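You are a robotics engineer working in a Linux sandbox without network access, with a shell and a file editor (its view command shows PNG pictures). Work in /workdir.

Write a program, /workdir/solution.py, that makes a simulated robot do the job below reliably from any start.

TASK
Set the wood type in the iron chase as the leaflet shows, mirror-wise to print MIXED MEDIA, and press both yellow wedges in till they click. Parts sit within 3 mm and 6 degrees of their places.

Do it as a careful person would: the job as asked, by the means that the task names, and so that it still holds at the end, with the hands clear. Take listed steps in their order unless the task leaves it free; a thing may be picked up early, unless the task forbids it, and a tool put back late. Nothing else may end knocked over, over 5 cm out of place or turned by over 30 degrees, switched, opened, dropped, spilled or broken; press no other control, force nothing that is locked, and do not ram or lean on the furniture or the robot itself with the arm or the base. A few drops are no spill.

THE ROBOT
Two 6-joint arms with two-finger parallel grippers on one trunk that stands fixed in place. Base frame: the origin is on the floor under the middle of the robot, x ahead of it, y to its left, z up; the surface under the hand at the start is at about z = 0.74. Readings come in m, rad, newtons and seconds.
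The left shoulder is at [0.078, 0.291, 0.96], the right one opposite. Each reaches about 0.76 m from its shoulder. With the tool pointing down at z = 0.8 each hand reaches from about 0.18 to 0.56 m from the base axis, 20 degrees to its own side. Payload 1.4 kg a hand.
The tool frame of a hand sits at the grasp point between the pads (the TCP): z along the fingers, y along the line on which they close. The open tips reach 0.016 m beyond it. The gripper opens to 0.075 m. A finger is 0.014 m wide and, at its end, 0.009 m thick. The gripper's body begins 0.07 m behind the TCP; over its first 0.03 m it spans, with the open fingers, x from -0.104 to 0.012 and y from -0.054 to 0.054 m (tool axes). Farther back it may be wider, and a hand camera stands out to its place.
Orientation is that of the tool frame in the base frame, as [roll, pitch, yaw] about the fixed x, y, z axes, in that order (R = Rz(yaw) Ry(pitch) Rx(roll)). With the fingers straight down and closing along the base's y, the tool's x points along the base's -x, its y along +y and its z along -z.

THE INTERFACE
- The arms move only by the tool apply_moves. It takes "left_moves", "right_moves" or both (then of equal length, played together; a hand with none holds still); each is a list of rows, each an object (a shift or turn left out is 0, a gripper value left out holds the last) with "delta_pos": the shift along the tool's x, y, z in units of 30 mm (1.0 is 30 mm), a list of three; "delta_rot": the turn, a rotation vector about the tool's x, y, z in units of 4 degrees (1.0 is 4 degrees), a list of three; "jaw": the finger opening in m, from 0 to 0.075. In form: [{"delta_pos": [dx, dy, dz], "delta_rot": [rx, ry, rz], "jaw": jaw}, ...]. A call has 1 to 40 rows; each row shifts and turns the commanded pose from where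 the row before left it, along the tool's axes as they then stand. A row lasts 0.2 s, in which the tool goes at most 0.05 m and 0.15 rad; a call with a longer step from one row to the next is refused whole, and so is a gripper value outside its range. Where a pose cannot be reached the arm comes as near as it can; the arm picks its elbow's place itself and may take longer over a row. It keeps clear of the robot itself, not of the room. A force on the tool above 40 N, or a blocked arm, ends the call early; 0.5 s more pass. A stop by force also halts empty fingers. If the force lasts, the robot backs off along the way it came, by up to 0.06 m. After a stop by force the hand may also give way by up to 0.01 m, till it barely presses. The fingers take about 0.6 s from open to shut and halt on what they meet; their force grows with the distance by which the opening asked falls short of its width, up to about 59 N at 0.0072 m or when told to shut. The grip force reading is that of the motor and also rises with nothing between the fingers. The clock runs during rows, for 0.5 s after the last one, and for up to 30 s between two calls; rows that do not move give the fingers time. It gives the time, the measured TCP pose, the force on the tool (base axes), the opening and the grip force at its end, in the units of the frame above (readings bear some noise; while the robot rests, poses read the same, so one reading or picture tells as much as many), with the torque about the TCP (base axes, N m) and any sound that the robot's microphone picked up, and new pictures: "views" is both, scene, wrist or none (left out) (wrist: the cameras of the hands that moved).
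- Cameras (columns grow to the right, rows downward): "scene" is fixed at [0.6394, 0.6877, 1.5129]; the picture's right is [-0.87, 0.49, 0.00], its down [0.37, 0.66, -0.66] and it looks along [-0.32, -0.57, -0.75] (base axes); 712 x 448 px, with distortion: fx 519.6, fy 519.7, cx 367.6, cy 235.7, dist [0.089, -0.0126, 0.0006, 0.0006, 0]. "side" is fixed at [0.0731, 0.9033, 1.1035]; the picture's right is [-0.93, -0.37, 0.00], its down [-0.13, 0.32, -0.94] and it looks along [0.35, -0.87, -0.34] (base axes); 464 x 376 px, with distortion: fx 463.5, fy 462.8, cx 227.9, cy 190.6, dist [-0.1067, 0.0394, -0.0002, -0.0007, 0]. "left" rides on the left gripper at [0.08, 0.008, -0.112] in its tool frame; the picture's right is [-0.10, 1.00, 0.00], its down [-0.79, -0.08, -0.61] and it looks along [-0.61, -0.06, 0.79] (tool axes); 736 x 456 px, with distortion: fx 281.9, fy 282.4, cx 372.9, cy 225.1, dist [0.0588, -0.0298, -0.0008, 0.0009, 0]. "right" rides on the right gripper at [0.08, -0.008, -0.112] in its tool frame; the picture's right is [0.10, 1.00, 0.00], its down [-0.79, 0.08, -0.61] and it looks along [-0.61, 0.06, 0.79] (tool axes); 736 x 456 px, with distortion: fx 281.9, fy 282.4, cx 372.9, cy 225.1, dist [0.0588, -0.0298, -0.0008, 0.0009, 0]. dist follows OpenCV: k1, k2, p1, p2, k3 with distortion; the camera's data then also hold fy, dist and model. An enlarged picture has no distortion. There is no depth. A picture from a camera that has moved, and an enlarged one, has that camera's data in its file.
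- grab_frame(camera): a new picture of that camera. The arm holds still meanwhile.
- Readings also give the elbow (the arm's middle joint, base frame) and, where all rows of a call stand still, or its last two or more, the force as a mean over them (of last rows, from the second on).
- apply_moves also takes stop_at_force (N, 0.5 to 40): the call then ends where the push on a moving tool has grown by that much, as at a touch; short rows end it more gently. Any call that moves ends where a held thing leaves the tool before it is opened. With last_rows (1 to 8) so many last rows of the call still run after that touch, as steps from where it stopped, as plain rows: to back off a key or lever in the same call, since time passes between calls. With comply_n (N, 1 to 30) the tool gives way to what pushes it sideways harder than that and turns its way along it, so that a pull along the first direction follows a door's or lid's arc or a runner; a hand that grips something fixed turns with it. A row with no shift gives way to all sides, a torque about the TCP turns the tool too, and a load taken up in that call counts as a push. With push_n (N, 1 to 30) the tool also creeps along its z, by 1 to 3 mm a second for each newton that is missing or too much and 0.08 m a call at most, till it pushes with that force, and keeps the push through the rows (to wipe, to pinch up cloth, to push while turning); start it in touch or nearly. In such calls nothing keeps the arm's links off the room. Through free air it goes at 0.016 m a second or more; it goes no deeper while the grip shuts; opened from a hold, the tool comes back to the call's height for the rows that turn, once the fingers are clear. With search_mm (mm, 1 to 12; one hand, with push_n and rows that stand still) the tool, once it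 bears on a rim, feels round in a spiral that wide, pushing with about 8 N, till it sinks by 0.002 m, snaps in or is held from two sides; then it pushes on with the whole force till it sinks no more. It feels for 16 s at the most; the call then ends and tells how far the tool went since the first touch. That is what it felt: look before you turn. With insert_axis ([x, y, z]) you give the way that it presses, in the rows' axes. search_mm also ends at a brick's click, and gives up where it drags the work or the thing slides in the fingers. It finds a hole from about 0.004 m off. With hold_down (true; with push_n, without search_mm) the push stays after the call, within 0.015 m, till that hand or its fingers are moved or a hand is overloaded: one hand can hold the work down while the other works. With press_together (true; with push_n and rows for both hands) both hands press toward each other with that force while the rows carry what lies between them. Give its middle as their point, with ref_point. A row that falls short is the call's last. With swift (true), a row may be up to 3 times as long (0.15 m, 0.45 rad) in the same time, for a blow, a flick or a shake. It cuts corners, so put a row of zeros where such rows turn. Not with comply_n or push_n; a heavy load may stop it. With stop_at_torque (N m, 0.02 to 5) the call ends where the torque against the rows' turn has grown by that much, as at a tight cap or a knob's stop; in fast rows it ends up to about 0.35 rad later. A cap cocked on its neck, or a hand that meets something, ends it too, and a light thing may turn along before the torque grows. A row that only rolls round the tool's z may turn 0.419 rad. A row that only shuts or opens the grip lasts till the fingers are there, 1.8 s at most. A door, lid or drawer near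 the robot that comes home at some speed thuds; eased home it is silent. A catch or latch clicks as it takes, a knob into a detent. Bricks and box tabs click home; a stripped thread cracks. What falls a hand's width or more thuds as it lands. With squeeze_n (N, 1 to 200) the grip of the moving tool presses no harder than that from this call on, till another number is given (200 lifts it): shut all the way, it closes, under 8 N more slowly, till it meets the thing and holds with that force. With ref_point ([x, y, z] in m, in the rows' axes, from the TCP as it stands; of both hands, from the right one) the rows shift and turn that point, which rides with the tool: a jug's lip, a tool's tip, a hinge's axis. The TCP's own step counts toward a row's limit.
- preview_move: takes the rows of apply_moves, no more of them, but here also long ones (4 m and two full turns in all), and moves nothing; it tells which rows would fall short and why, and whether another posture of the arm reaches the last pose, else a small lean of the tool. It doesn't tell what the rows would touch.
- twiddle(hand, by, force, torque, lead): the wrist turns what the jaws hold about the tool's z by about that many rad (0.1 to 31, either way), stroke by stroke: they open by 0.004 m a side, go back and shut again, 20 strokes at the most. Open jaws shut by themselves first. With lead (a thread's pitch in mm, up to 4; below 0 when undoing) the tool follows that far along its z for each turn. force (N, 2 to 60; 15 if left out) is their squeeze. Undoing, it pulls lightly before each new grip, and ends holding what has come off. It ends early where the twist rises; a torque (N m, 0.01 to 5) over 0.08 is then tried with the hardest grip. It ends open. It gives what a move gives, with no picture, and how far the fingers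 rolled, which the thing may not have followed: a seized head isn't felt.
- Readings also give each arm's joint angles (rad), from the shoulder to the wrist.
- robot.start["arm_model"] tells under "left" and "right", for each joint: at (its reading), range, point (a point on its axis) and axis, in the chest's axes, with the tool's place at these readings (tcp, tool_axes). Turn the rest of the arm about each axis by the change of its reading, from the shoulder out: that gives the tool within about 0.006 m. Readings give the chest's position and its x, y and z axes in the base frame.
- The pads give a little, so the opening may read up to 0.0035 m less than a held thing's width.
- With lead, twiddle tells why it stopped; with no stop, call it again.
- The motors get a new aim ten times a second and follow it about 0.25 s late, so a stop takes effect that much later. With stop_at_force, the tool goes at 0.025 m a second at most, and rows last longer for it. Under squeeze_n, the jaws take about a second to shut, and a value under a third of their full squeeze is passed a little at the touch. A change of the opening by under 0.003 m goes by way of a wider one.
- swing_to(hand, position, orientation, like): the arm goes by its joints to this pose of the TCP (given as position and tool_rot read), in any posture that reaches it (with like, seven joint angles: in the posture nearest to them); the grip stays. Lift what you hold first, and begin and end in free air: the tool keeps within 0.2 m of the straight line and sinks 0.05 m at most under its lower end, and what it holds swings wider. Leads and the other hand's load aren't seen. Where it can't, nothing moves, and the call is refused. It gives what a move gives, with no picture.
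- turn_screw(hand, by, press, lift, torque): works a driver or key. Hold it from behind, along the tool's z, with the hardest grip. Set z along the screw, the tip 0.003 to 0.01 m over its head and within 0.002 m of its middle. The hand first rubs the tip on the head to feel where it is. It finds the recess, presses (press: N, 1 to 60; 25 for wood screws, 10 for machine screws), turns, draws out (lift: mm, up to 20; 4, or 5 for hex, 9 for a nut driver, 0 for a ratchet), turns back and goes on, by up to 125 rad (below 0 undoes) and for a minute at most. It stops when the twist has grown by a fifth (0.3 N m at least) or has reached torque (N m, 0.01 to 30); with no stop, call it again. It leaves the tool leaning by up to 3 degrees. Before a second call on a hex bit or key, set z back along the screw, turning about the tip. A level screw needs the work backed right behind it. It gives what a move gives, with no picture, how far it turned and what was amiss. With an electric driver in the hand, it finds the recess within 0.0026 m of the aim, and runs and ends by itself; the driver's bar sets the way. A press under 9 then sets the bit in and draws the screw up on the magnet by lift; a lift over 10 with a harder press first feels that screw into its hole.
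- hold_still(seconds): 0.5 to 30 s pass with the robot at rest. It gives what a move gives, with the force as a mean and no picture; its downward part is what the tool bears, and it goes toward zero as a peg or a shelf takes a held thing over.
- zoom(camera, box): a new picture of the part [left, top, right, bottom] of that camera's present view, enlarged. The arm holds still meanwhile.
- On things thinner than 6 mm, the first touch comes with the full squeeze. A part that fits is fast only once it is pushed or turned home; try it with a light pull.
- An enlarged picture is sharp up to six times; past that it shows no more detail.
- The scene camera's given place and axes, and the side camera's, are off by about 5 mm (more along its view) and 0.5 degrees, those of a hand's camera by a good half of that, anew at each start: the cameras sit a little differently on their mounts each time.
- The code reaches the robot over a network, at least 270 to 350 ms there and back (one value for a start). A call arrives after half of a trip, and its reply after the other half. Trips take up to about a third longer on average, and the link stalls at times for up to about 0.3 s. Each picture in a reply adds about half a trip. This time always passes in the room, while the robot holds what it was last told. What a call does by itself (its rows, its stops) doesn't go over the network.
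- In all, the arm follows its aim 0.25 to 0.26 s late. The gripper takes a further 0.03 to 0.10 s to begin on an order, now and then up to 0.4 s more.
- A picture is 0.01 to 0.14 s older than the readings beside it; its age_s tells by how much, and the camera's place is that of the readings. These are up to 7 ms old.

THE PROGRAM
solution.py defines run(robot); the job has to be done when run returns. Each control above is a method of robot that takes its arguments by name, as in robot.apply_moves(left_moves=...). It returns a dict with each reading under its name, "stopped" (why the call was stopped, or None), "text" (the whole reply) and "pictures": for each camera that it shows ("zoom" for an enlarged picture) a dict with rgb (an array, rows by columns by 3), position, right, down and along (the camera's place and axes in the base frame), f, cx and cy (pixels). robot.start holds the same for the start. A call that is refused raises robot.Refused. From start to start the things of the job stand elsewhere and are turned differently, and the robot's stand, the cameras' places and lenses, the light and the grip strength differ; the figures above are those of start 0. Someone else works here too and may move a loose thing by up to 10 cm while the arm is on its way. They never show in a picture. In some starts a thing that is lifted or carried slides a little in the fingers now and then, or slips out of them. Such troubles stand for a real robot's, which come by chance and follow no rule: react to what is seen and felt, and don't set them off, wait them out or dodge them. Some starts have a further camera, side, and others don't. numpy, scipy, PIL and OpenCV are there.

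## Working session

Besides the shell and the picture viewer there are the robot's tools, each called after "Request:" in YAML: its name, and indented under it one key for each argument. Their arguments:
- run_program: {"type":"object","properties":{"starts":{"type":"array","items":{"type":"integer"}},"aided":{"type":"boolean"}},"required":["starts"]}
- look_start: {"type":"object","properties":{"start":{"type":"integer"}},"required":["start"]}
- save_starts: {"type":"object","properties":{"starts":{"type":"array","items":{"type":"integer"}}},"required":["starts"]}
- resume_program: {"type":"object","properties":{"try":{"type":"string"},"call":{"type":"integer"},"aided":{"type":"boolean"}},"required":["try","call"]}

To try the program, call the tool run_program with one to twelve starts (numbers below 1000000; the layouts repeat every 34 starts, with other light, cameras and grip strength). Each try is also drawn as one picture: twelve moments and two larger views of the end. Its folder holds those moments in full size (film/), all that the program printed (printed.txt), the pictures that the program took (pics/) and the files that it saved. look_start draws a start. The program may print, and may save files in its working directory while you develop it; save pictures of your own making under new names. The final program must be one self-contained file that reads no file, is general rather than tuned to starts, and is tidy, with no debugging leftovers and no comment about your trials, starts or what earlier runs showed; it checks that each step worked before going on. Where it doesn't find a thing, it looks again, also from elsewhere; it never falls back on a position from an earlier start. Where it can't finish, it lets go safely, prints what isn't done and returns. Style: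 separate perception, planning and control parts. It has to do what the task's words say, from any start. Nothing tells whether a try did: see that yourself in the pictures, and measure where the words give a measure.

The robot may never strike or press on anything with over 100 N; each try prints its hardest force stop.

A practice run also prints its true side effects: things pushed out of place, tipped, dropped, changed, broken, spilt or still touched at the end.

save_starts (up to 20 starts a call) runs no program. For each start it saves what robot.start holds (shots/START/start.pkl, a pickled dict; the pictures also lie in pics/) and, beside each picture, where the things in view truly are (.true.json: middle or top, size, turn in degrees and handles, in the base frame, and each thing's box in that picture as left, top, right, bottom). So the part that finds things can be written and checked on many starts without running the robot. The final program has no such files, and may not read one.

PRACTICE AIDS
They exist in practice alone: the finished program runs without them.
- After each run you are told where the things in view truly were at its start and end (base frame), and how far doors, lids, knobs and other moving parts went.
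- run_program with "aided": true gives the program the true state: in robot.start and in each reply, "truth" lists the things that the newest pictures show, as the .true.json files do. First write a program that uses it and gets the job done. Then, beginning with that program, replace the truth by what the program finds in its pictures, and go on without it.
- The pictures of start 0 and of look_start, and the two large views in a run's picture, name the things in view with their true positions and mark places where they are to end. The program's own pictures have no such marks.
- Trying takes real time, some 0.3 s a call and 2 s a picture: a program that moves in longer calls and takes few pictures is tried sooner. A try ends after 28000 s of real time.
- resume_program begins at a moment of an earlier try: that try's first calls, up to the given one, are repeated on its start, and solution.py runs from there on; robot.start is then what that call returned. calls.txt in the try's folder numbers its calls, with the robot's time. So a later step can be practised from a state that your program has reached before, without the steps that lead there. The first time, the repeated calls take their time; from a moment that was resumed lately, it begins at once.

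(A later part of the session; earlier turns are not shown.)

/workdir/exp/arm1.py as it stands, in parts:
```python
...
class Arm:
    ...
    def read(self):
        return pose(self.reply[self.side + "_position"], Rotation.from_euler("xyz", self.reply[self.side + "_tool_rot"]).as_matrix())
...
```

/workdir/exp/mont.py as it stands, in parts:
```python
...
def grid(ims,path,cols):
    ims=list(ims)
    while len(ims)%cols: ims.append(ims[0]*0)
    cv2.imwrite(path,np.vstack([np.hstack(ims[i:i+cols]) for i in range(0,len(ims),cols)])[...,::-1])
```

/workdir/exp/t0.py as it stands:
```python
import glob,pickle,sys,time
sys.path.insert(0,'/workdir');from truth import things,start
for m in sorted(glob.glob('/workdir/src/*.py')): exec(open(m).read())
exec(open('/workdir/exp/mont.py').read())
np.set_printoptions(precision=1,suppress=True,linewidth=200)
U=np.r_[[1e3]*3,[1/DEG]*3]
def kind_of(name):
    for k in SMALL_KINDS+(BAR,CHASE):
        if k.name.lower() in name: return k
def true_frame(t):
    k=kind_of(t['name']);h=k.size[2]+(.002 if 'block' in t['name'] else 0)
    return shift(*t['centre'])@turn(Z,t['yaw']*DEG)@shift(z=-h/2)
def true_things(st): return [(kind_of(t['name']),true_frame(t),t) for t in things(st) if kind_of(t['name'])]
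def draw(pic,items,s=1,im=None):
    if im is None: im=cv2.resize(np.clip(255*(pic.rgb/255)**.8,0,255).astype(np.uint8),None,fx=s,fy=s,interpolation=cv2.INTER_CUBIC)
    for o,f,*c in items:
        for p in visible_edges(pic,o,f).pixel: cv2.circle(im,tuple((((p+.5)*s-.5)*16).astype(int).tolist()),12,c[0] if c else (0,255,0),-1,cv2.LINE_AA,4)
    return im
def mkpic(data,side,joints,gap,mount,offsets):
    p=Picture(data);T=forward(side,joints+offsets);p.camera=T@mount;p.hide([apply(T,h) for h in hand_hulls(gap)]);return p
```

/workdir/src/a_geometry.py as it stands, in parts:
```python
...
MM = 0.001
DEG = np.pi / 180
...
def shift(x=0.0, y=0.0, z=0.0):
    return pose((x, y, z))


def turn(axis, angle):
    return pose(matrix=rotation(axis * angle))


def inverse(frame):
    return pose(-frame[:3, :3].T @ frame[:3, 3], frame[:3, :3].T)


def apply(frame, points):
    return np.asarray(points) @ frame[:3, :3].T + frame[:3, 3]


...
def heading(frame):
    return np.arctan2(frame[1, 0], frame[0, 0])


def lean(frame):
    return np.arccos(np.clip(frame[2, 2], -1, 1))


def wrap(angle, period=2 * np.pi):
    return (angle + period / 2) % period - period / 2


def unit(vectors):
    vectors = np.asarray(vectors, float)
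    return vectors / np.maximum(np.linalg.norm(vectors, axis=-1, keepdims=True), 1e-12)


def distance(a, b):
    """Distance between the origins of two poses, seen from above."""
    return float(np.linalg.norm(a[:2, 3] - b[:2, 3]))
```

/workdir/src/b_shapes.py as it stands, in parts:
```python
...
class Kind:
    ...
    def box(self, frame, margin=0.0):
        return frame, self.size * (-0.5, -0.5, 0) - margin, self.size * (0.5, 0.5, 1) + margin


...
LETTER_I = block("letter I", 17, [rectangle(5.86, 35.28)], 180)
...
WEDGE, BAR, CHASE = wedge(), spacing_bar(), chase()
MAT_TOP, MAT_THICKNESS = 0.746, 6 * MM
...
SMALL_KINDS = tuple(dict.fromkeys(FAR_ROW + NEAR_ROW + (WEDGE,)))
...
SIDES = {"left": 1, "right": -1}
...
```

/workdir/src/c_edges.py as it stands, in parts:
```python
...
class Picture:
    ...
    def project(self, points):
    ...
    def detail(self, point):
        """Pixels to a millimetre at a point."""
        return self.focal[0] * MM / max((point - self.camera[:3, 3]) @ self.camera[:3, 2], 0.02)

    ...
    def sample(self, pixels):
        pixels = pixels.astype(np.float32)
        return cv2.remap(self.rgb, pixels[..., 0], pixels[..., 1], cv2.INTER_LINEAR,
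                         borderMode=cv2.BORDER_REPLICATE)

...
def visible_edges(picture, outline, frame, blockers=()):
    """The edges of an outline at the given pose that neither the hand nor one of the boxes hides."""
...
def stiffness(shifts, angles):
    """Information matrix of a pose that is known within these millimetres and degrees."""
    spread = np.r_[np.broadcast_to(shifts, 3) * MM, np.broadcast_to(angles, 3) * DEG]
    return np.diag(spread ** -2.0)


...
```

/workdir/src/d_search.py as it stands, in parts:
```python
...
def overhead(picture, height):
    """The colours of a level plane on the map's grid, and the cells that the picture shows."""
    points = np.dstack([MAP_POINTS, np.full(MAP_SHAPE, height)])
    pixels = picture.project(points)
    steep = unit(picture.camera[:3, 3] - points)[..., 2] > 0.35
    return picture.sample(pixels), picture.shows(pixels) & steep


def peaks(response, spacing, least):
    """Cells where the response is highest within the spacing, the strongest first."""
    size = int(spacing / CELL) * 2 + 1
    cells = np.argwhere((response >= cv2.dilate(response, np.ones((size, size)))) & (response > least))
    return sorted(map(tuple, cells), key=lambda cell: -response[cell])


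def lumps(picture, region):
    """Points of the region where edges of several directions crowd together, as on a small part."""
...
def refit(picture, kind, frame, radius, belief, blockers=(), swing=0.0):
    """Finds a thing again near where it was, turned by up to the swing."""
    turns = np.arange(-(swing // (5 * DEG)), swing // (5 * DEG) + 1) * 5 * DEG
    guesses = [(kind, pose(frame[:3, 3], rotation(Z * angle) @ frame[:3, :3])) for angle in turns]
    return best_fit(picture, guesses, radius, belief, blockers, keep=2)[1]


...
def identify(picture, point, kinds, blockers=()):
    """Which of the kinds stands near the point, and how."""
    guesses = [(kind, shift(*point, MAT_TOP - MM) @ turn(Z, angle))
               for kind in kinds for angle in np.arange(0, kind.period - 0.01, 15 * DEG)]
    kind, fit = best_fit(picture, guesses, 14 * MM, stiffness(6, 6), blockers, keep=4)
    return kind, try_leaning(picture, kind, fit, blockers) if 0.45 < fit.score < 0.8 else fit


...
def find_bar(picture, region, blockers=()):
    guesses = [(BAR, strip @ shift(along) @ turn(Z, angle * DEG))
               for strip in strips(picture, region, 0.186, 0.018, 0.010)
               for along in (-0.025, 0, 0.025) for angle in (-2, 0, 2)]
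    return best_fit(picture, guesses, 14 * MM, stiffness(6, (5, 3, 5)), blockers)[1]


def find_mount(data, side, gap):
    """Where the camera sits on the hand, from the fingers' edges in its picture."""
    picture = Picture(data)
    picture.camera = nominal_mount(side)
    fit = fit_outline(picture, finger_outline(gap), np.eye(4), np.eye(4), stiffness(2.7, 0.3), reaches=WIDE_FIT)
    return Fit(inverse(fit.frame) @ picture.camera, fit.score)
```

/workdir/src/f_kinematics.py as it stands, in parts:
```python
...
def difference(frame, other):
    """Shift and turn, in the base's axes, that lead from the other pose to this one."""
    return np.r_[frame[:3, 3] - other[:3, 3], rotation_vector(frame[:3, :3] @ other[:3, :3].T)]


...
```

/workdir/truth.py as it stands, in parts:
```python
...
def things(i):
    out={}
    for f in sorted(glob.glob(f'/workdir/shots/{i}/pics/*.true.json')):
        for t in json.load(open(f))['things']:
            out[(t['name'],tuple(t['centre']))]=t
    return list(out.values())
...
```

```bash
cd /workdir; cat > src/e_world.py <<'E'


# ======================================================================================
# Perception: the table and what lies on it
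# ======================================================================================

EVERYWHERE = np.ones(MAP_SHAPE, bool)
LEAFLET_SLOPE, SURE = 58 * DEG, 0.72


def share_of_views(views, test):
    """For each cell of the map, the share of the views showing it in which its colour passes the test."""
    passed = sum((test(*np.moveaxis(colours, -1, 0)) & seen).astype(float) for colours, seen in views)
    return passed / np.maximum(sum(seen.astype(float) for _, seen in views), 1)


class Table:
    """The mat, with its x axis toward the leaflet, and the leaflet's leaning stand as a box."""

    def __init__(self, pictures):
        views = [overhead(picture, MAT_TOP) for picture in pictures]
        self.green = share_of_views(views, lambda r, g, b: (g > 1.1 * r + 3) & (g > b))
        mask = cv2.morphologyEx((self.green > 0.4).astype(np.uint8), cv2.MORPH_OPEN, np.ones((5, 5)))
        _, labels, stats, _ = cv2.connectedComponentsWithStats(cv2.dilate(mask, np.ones((15, 15))))
        cells = MAP_POINTS[(labels == 1 + stats[1:, cv2.CC_STAT_AREA].argmax()) & (mask > 0)]
        middle, size, angle = cv2.minAreaRect(cells.astype(np.float32))
        self.mat = shift(*middle, MAT_TOP) @ turn(Z, wrap(angle * DEG, np.pi / 2))
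        self.half = np.sort(size) / 2
        ahead, aside = np.moveaxis((MAP_POINTS - middle) @ self.mat[:2, :2], -1, 0)
        white = share_of_views(views, lambda r, g, b: (b > 0.76 * r) & (r > 130) & (g < 1.1 * r)) > 0.4
        white &= (np.abs(ahead - self.half[0] - 0.04) < 0.06) & (np.abs(aside) < self.half[1])
        foot, left, right = self.half[0], self.half[1], -self.half[1]
        if white.sum() > 200:
            foot = np.percentile(ahead[white], 2)
            right, left = np.percentile(aside[white & (ahead < foot + 0.03)], (0.5, 99.5)) + (-0.02, 0.02)
        self.stand = (self.mat @ shift(foot) @ turn(Y, -LEAFLET_SLOPE),
                      np.array([-0.02, right, -0.3]), np.array([0.34, left, 0]))
        behind = (ahead > foot + 5 * MM) & (aside > right - 0.06) & (aside < left + 0.06)
        self.region = (np.abs(ahead) < self.half[0] + 0.11) & (np.abs(aside) < self.half[1] + 0.11) & ~behind

    def inset(self, points):
        """How far points lie inside the mat's edge."""
        return (self.half - np.abs(apply(inverse(self.mat), points)[..., :2])).min(-1)


@dataclass(eq=False)
class Part:
    """A part, where it was last seen and how well, and the place in the chase that it has taken."""
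    kind: Kind
    frame: np.ndarray
    quality: float = 0.0
    place: Place = None

    def middle(self):
        return apply(self.frame, self.kind.size * (0, 0, 0.5))

    def covers(self, point, margin=0.0):
        return bool(np.all(np.abs(apply(inverse(self.frame), point) - self.kind.size * (0, 0, 0.5))
                           < self.kind.size / 2 + margin))
E
cat > /tmp/a.py <<'E'
exec(open('/workdir/exp/t0.py').read())
cal=pickle.load(open('/tmp/cal.pkl','rb'));ims=[];DATA={}
for st in (0,3,7,8,9,14,16):
    R=pickle.load(open(f'runs/011_start{st}/rec.pkl','rb'));s=R['start'];t=time.time();off,F=cal[st]
    M={side:find_mount(s['pictures'][side],side,s[side+'_finger_gap']).frame for side in SIDES}
    P=[[mkpic(d,v['side'],v['joints'],v['gap'],M[v['side']],off[v['side']]) for d in v['pics']] for v in R['views']]
    T=Table([p[0] for p in P]);V=[overhead(p[0],MAT_TOP) for p in P]
    im=(sum(c*m[...,None] for c,m in V)/np.maximum(sum(m.astype(int) for c,m in V),1)[...,None]).astype(np.uint8);im[~T.region]//=2
    px=lambda p:tuple(((np.array(p[:2])-MAP_CORNER)/CELL)[::-1].round().astype(int).tolist())
    c=apply(T.mat,[(a*T.half[0],b*T.half[1],0) for a,b in((1,1),(1,-1),(-1,-1),(-1,1))])
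    for i in range(4): cv2.line(im,px(c[i]),px(c[i-1]),(255,0,255),1)
    f,lo,hi=T.stand;cv2.line(im,px(apply(f,[0,lo[1],0])),px(apply(f,[0,hi[1],0])),(0,0,255),2)
    for p in P:
        for q in p[1:]:
            for l in lumps(q,T.region): cv2.circle(im,px(l),2,(255,0,0),-1)
    ims.append(im);print(st,T.half*2e3,T.mat[:2,3]*1e3,heading(T.mat)/DEG,(hi-lo)[1],time.time()-t)
grid(ims,'pics/a.png',3)
print({t['name'] for t in things(0)})
E
python3 /tmp/a.py
```

```text
0 [318.2 780. ] [435.5  56.1] 1.080923199653628 0.4924807867547967 2.086063861846924
3 [317.  788.4] [388.1  10.3] 0.9240444302558875 0.47270097893442575 1.826237678527832
7 [318.  783.5] [496.4  95.4] -1.5074310302734375 0.47513488246842694 1.6774561405181885
8 [327.1 786.9] [398.9  87.9] -1.3971786499023313 0.4674186187154947 1.711219310760498
9 [321.3 792. ] [385.6 -37.8] 2.016623020172122 0.7212319610201249 1.7347116470336914
14 [320.5 783.2] [441.1   1.7] 0.29382166266441573 0.4924977679918866 1.6839914321899414
16 [320.3 782.6] [490.   11.7] 1.5693531036376966 0.7706737711732009 1.511491298675537
{'letter d block', 'blue star block', 'letter i block', 'iron chase', 'yellow wedge', 'letter m block', 'spacing bar', 'letter e block', 'letter a block', 'red diamond block', 'letter x block'}
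```

View /workdir/pics/a.png

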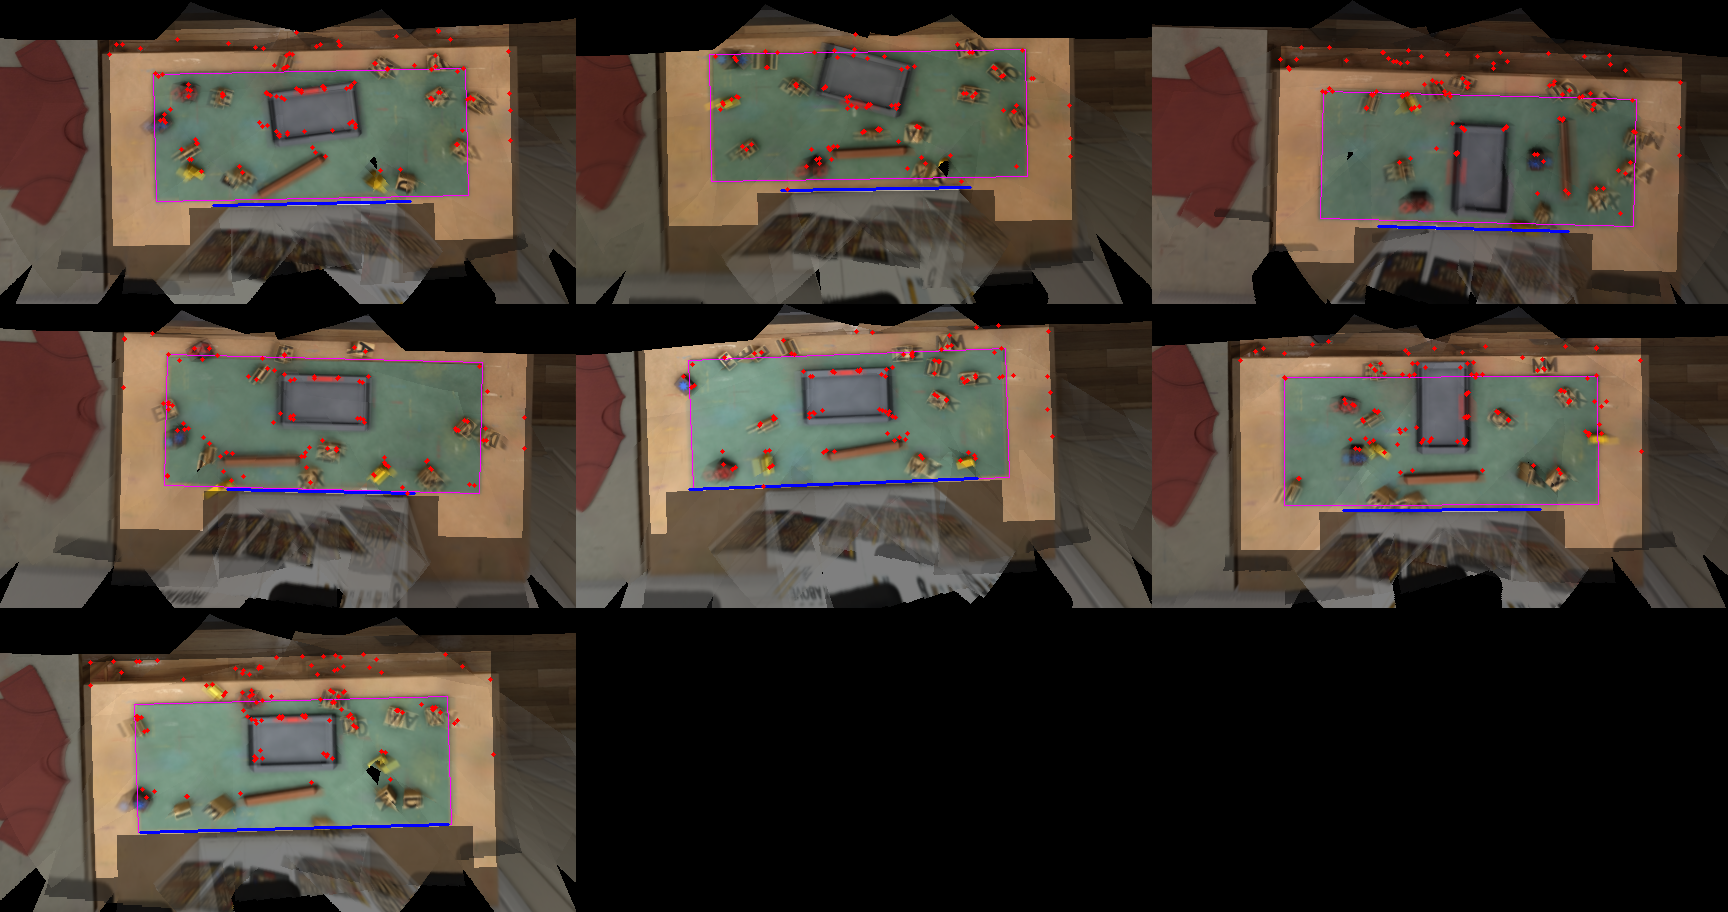

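```bash
cd /workdir; python3 - <<'E'
s=open('src/e_world.py').read()
s=s.replace('''        white &= (np.abs(ahead - self.half[0] - 0.04)''','''        white = cv2.morphologyEx(white.astype(np.uint8), cv2.MORPH_OPEN, np.ones((5, 5))) > 0
        white &= (np.abs(ahead - self.half[0] - 0.04)''')
open('src/e_world.py','w').write(s)
E
cat >> exp/t0.py <<'E'
def load_rec(st,use=(0,1,3,4)):
    R=pickle.load(open(f'/workdir/runs/011_start{st}/rec.pkl','rb'));s=R['start'];off,F=pickle.load(open('/tmp/cal.pkl','rb'))[st]
    M={side:find_mount(s['pictures'][side],side,s[side+'_finger_gap']).frame for side in SIDES}
    P=[[mkpic(d,v['side'],v['joints'],v['gap'],M[v['side']],off[v['side']]) for d in v['pics']] for v in R['views']]
    TH=true_things(st);C=[f for k,f,_ in TH if k is CHASE][0];G=F@inverse(C)
    return P,Table([P[i][0] for i in use]),F,[(k,G@f,t) for k,f,t in TH]
E
cat > /tmp/a.py <<'E'
exec(open('/workdir/exp/t0.py').read())
rows=[]
for st in map(int,sys.argv[1:]):
    P,T,F,TH=load_rec(st);t=time.time();f,lo,hi=T.stand
    print(st,'mat',T.half*2e3,'foot',(inverse(T.mat)@f)[0,3]*1e3-T.half[0]*1e3,lo[1]*1e3,hi[1]*1e3)
    for i,p in enumerate(P):
        for j,q in enumerate(p):
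            if j==0:
                fit=find_bar(q,T.region);B=[x for x in TH if x[0] is BAR][0][1];e=difference(fit.frame,B)*U;print('   bar %.2f %.2f'%(fit.score,fit.share),e[:3],'%.0f'%(wrap(heading(fit.frame)-heading(B),np.pi)/DEG),end='');continue
            for l in lumps(q,T.region):
                k,fit=identify(q,l,SMALL_KINDS)
                n=min(range(len(TH)),key=lambda n:distance(TH[n][1],fit.frame));tk,tf,tt=TH[n];d=distance(tf,fit.frame)
                ok=tk is k and d<.02 and abs(wrap(heading(fit.frame)-heading(tf),k.period))<.25
                rows.append((st,i,j,n,ok,fit.score,fit.share,q.detail(fit.frame[:3,3]),k.name,tk.name,d*1e3,(fit.frame[2,3]-tf[2,3])*1e3,lean(fit.frame)/DEG,tt['tilt'] or 0,np.linalg.norm(l-tf[:2,3])*1e3))
    print('\n time',time.time()-t)
    for n,(k,f,tt) in enumerate(TH):
        if k in SMALL_KINDS:
            r=[x for x in rows if x[0]==st and x[3]==n and x[4] and x[5]>SURE and x[6]>.6]
            if not [x for x in r if x[1]%3<2]: print('   not in A/B:',k.name,tt['centre'],tt['tilt'],'C:',len(r))
pickle.dump(rows,open(f'/tmp/rows{sys.argv[1]}.pkl','wb'))
E
export OMP_NUM_THREADS=1 OPENBLAS_NUM_THREADS=1; python3 /tmp/a.py 0 3 7 8 > /tmp/o1 & python3 /tmp/a.py 9 14 16 > /tmp/o2; wait; cat /tmp/o1 /tmp/o2; python3 - <<'E'
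import pickle,numpy as np
np.set_printoptions(precision=2,suppress=True,linewidth=200)
R=pickle.load(open('/tmp/rows0.pkl','rb'))+pickle.load(open('/tmp/rows9.pkl','rb'))
g=[r for r in R if r[4]];print(len(R),len(g),'right scores',np.percentile([r[5] for r in g],(1,5,10,25,50)),'xy err',np.percentile([r[10] for r in g],(50,90,100)),'z',np.percentile([r[11] for r in g],(0,10,50,90,100)),'tilt err',np.percentile([abs(r[12]-r[13]) for r in g],(50,90,100)),'lump dist',np.percentile([r[14] for r in g],(50,90,100)))
for r in sorted([r for r in R if not r[4]],key=lambda r:-r[5])[:22]: print(r[:4],np.array(r[5:8]),r[8:10],np.array(r[10:]))
E
```

```text
0 mat [320.5 779.4] foot 3.2587902343664723 -231.85592524895208 238.07658688462038
   bar 0.94 1.00 [ 3.6  0.4 -1.1] -0   bar 0.77 0.91 [ 3.5 -4.1 -3. ] -0   bar 0.98 1.00 [ 2.2 -0.3  0.1] -0   bar 0.87 1.00 [-6.9 -4.3 -3.1] -3   bar 0.94 0.87 [ 5.1 -0.4 -1.7] 0   bar 0.93 1.00 [ 1.9  0.7 -3.1] 0
 time 95.47335910797119
   not in A/B: letter E [0.533, -0.123, 0.758] 0 C: 1
   not in A/B: letter D [0.554, 0.283, 0.758] 0 C: 0
   not in A/B: yellow wedge [0.557, 0.207, 0.756] 0 C: 0
   not in A/B: yellow wedge [0.516, -0.241, 0.756] 0 C: 2
3 mat [315.6 788.6] foot 28.008416513102702 -222.38263467362052 250.276842004204
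   bar 0.60 1.00 [-1.6  3.5 -0.8] 1   bar 0.61 0.88 [ 0.5 -1.5  0.3] 1   bar 0.63 1.00 [ 4.2 -1.4 -1.8] 1   bar 0.89 1.00 [ 2.9  5.4 -2.8] 0   bar 0.93 0.86 [ 7.1  1.4 -4.9] 1   bar 0.97 0.96 [ 5.3  5.5 -3.6] 1
 time 77.9613094329834
   not in A/B: letter X [0.516, 0.137, 0.758] 0 C: 1
   not in A/B: yellow wedge [0.508, 0.191, 0.756] 0 C: 0
7 mat [317.1 788.6] foot 16.146154553603253 -240.36123649932892 228.35183189051654
   bar 0.94 0.85 [ 7.  -4.6 -4.2] -0   bar 0.95 1.00 [ 3.1  5.4 -5.4] -1   bar 0.98 1.00 [3.2 2.8 2. ] -0   bar 0.53 1.00 [   8.  -268.4    0.9] -7   bar 0.94 0.83 [-3.5 13.5 -1.5] -0   bar 0.55 0.86 [-170.7 -505.8    0.7] 84
 time 90.3588809967041
   not in A/B: letter D [0.614, 0.264, 0.758] 0 C: 0
   not in A/B: red diamond [0.59, -0.044, 0.758] 0 C: 0
   not in A/B: letter E [0.514, -0.086, 0.758] 0 C: 0
   not in A/B: letter A [0.501, 0.472, 0.758] 0 C: 1
   not in A/B: yellow wedge [0.644, 0.207, 0.756] 0 C: 0
8 mat [320.8 787.3] foot 1.6564786380354235 -229.98245686788675 233.23403392583063
   bar 0.95 1.00 [ 3.1 -5.6 -4.5] -0   bar 0.96 0.58 [ 7.3 -2.9 -2.9] 0   bar 0.95 1.00 [ 8.2 -5.7 -4.7] -0   bar 0.61 1.00 [-9.1 -7.2 -3.2] -1   bar 0.68 1.00 [ 0.9  1.4 -1.4] -0   bar 0.63 1.00 [-3.  -7.8 -2.2] -1
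 time 73.93421125411987
   not in A/B: letter X [0.518, 0.071, 0.758] 0 C: 1
   not in A/B: letter I [0.471, -0.181, 0.758] 0 C: 1
   not in A/B: yellow wedge [0.545, -0.143, 0.756] 0 C: 0
9 mat [320. 788.] foot 9.622540256139956 -236.25593712138348 239.17667927077622
   bar 0.78 1.00 [ 2.4 -0.8 -4.9] 0   bar 0.94 0.60 [ 4.4 -3.6 -3.4] 0   bar 0.93 1.00 [ 6.  -4.9 -3.6] 1   bar 0.88 1.00 [ 2.4  3.9 -3.6] 0   bar 0.96 0.91 [ 9.6  0.7 -4.4] -0   bar 0.96 1.00 [ 5.6  2.8 -2.1] 0
 time 81.01971220970154
   not in A/B: blue star [0.29, -0.453, 0.756] 10 C: 0
   not in A/B: letter A [0.506, 0.12, 0.758] 0 C: 1
   not in A/B: yellow wedge [0.504, 0.238, 0.756] 0 C: 2
14 mat [315.3 781.3] foot 16.57563385156402 -241.1764017914601 243.83043905019113
   bar 0.89 1.00 [ 3.2 -0.4 -4.1] 0   bar 0.91 0.78 [ 3.7 -2.3 -3.1] 0   bar 0.97 1.00 [ 7.1 -5.4 -4.3] -1   bar 0.95 1.00 [ 5.3  3.4 -4.2] 1   bar 0.97 0.95 [ 4.1 -0.4 -2.3] -0   bar 0.97 1.00 [ 6.4  1.9 -1.5] 1
 time 83.57179951667786
   not in A/B: letter M [0.517, 0.21, 0.758] 0 C: 0
   not in A/B: letter E [0.57, -0.131, 0.758] 0 C: 0
   not in A/B: letter D [0.583, -0.07, 0.758] 0 C: 0
16 mat [318.  779.7] foot 13.821322244403035 -271.4608804560727 206.5706013280989
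   bar 0.78 1.00 [-0.5  1.1 -1.5] 1   bar 0.87 0.70 [ 4.6 -5.2 -2.6] 0   bar 0.94 1.00 [ 7.6 -4.9 -4.1] 0   bar 0.90 1.00 [ 0.8  0.8 -3.1] -0   bar 0.93 1.00 [4.3 1.8 0.5] 1   bar 0.96 1.00 [ 7.   3.  -2.5] 2
 time 98.04035329818726
   not in A/B: letter I [0.586, -0.278, 0.758] 0 C: 0
   not in A/B: letter E [0.582, -0.17, 0.758] 0 C: 0
   not in A/B: letter D [0.574, 0.294, 0.758] 0 C: 0
   not in A/B: letter M [0.57, 0.229, 0.758] 0 C: 0
   not in A/B: letter E [0.635, 0.064, 0.758] 0 C: 0
   not in A/B: yellow wedge [0.481, 0.213, 0.756] 0 C: 1
777 277 right scores [0.43 0.77 0.8  0.84 0.89] xy err [ 3.45  7.43 19.28] z [-9.46 -4.15 -0.83  1.99  9.7 ] tilt err [ 0.93  2.94 87.05] lump dist [15.71 24.09 47.37]
(7, 2, 2, 8) [0.94 0.41 2.3 ] ('yellow wedge', 'letter M') [11.08 -2.1   1.12  0.   27.93]
(0, 1, 1, 2) [0.94 1.   1.61] ('yellow wedge', 'letter I') [ 7.98  1.45 17.86  0.   15.05]
(7, 4, 2, 2) [0.9  1.   1.48] ('yellow wedge', 'letter I') [13.8  -1.97 13.72 14.   19.9 ]
(9, 1, 2, 13) [0.89 0.24 1.29] ('yellow wedge', 'spacing bar') [69.78  3.16  8.6   0.   92.67]
(7, 2, 2, 13) [0.87 1.   2.02] ('yellow wedge', 'spacing bar') [71.36 14.45 13.38  0.   90.93]
(14, 3, 2, 15) [0.86 0.21 1.19] ('yellow wedge', 'yellow wedge') [ 9.48  5.34  2.55  0.   37.9 ]
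(3, 1, 2, 3) [0.86 0.19 1.24] ('letter I', 'letter X') [ 7.66  0.28  7.91  0.   25.88]
(7, 1, 2, 4) [0.86 0.69 1.65] ('yellow wedge', 'letter E') [ 3.94  2.04 13.09  0.   15.41]
(7, 2, 1, 13) [0.85 1.   1.96] ('yellow wedge', 'spacing bar') [70.53 11.18 14.21  0.   90.93]
(9, 1, 1, 13) [0.82 0.26 1.27] ('yellow wedge', 'spacing bar') [69.72  2.43  5.2   0.   92.67]
(9, 2, 1, 5) [0.81 0.55 2.27] ('yellow wedge', 'letter D') [ 9.05  1.49  4.95  0.   16.39]
(9, 1, 2, 8) [0.8  0.54 1.79] ('yellow wedge', 'letter M') [12.23 -0.76 12.56  0.   17.41]
(14, 2, 1, 10) [0.79 0.43 1.46] ('yellow wedge', 'letter D') [48.69  4.07  8.78  0.   67.37]
(7, 2, 2, 3) [0.77 0.32 1.42] ('yellow wedge', 'letter X') [11.32 -0.82  6.59  0.   23.89]
(0, 2, 2, 10) [0.76 0.58 1.49] ('yellow wedge', 'letter D') [10.11  6.04  2.09  0.   24.39]
(9, 1, 2, 1) [0.75 0.51 1.98] ('yellow wedge', 'letter M') [ 8.55  2.74 16.16 10.   19.35]
(0, 3, 2, 11) [0.74 0.33 1.21] ('yellow wedge', 'letter I') [ 8.34 -1.35  1.53  0.   25.17]
(14, 2, 1, 1) [0.74 0.59 1.52] ('yellow wedge', 'letter M') [12.77  0.96  4.4   0.   23.76]
(16, 5, 1, 2) [0.73 0.47 1.39] ('yellow wedge', 'letter I') [ 6.57  6.14  7.93  0.   22.81]
(3, 3, 2, 9) [0.73 0.47 1.26] ('yellow wedge', 'letter E') [ 4.5  -2.21  9.37  0.   15.49]
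(0, 2, 1, 10) [0.73 0.58 1.45] ('yellow wedge', 'letter D') [ 8.19  3.27  2.8   0.   24.39]
(9, 4, 1, 13) [0.72 1.   1.24] ('yellow wedge', 'spacing bar') [74.73 -3.5  14.12  0.   93.9 ]
```

```bash
cd /workdir; cat > /tmp/a.py <<'E'
exec(open('/workdir/exp/t0.py').read())
def lump_map(picture,s1,s2):
    colours, seen = overhead(picture, MAT_TOP + 20 * MM)
    weight=seen.astype(np.float32)
    def around(image,size): return cv2.GaussianBlur(image*weight,(0,0),size/CELL)/(cv2.GaussianBlur(weight,(0,0),size/CELL)+0.05)
    r,g,b=np.moveaxis(colours,-1,0);level=np.median(colours[seen])+20 if seen.any() else 1
    ch=[r,1.5*(b-r/2),1.5*(g-b)]
    busy=np.max([np.abs(c-cv2.GaussianBlur(c,(0,0),s1/CELL)) for c in ch],0)
    return around(busy,s2)/level*seen
res={};cols={}
for st in (0,3,7,8,9,14,16):
    P,T,F,TH=load_rec(st)
    reg=T.region.copy()
    for k,f,_ in TH:
        if k in(CHASE,BAR): reg&=~(np.abs((MAP_POINTS-f[:2,3])@f[:2,:2])<k.size[:2]/2+.008).all(-1)
    for p in P:
        for q in p[1:]:
            vis=[(k,f) for k,f,_ in TH if k in SMALL_KINDS and visible_edges(q,k.outline,f).share>.85 and unit(q.camera[:3,3]-f[:3,3])[2]>.45]
            for s1,s2 in ((4,9),(4,12),(6,10),(3,10)):
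                m=lump_map(q,s1*MM,s2*MM)*reg;pk=peaks(m.astype(np.float32),.016,.02);r=res.setdefault((s1,s2),[[],[]])
                for k,f in vis:
                    c=min(pk,key=lambda c:np.linalg.norm(MAP_POINTS[c]-f[:2,3]));r[0].append((np.linalg.norm(MAP_POINTS[c]-f[:2,3])*1e3,m[c],k.name))
                r[1]+=[m[c] for c in pk if min(np.linalg.norm(MAP_POINTS[c]-f[:2,3]) for k,f,_ in TH)>.03]
            for k,f in vis:
                if k in (WEDGE,LETTER_I):
                    fit=refit(q,k,f,.012,stiffness(6,6))
                    if fit.score>.8:
                        c=np.median(q.sample(q.project(apply(fit.frame,[[(5.5e-3*s if k is LETTER_I else 3e-3*s,y*MM,.021) for y in(-12,-4,4,12)] for s in(1,-1)]))).reshape(-1,3),0);cols.setdefault(k.name,[]).append(c)
np.set_printoptions(precision=2)
for k,(a,b) in res.items():
    d=np.array([x[:2] for x in a]);print(k,len(a),'dist',np.percentile(d[:,0],(50,90,97,100)),'strength',np.percentile(d[:,1],(0,2,10,50)),'false',[(np.array(b)>t).sum() for t in(.04,.06,.08,.1,.12)],[x[2] for x in sorted(a,key=lambda x:x[1])[:4]])
for k,c in cols.items():
    c=np.array(c);print(k,len(c),np.median(c,0),'(g-b)/(g+b)',np.percentile((c[:,1]-c[:,2])/(c[:,1]+c[:,2]),(0,10,50,90,100)))
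E
python3 /tmp/a.py
```

```text
(4, 9) 210 dist [ 5.71 11.45 15.58 23.67] strength [0.17 0.21 0.25 0.31] false [np.int64(1065), np.int64(856), np.int64(614), np.int64(356), np.int64(174)] ['yellow wedge', 'yellow wedge', 'yellow wedge', 'yellow wedge']
(4, 12) 210 dist [ 4.67 10.04 15.19 22.15] strength [0.16 0.18 0.21 0.26] false [np.int64(826), np.int64(621), np.int64(384), np.int64(174), np.int64(90)] ['yellow wedge', 'yellow wedge', 'yellow wedge', 'red diamond']
(6, 10) 210 dist [ 5.06 10.53 14.96 21.27] strength [0.24 0.26 0.3  0.36] false [np.int64(1105), np.int64(915), np.int64(810), np.int64(636), np.int64(466)] ['red diamond', 'yellow wedge', 'letter M', 'yellow wedge']
(3, 10) 210 dist [ 5.38 11.22 15.6  23.67] strength [0.12 0.15 0.17 0.23] false [np.int64(850), np.int64(537), np.int64(230), np.int64(89), np.int64(43)] ['yellow wedge', 'yellow wedge', 'yellow wedge', 'yellow wedge']
letter I 34 [195.08 157.94 107.69] (g-b)/(g+b) [0.13 0.15 0.18 0.21 0.23]
yellow wedge 19 [249.74 196.83  47.18] (g-b)/(g+b) [0.45 0.47 0.62 0.66 0.69]
```

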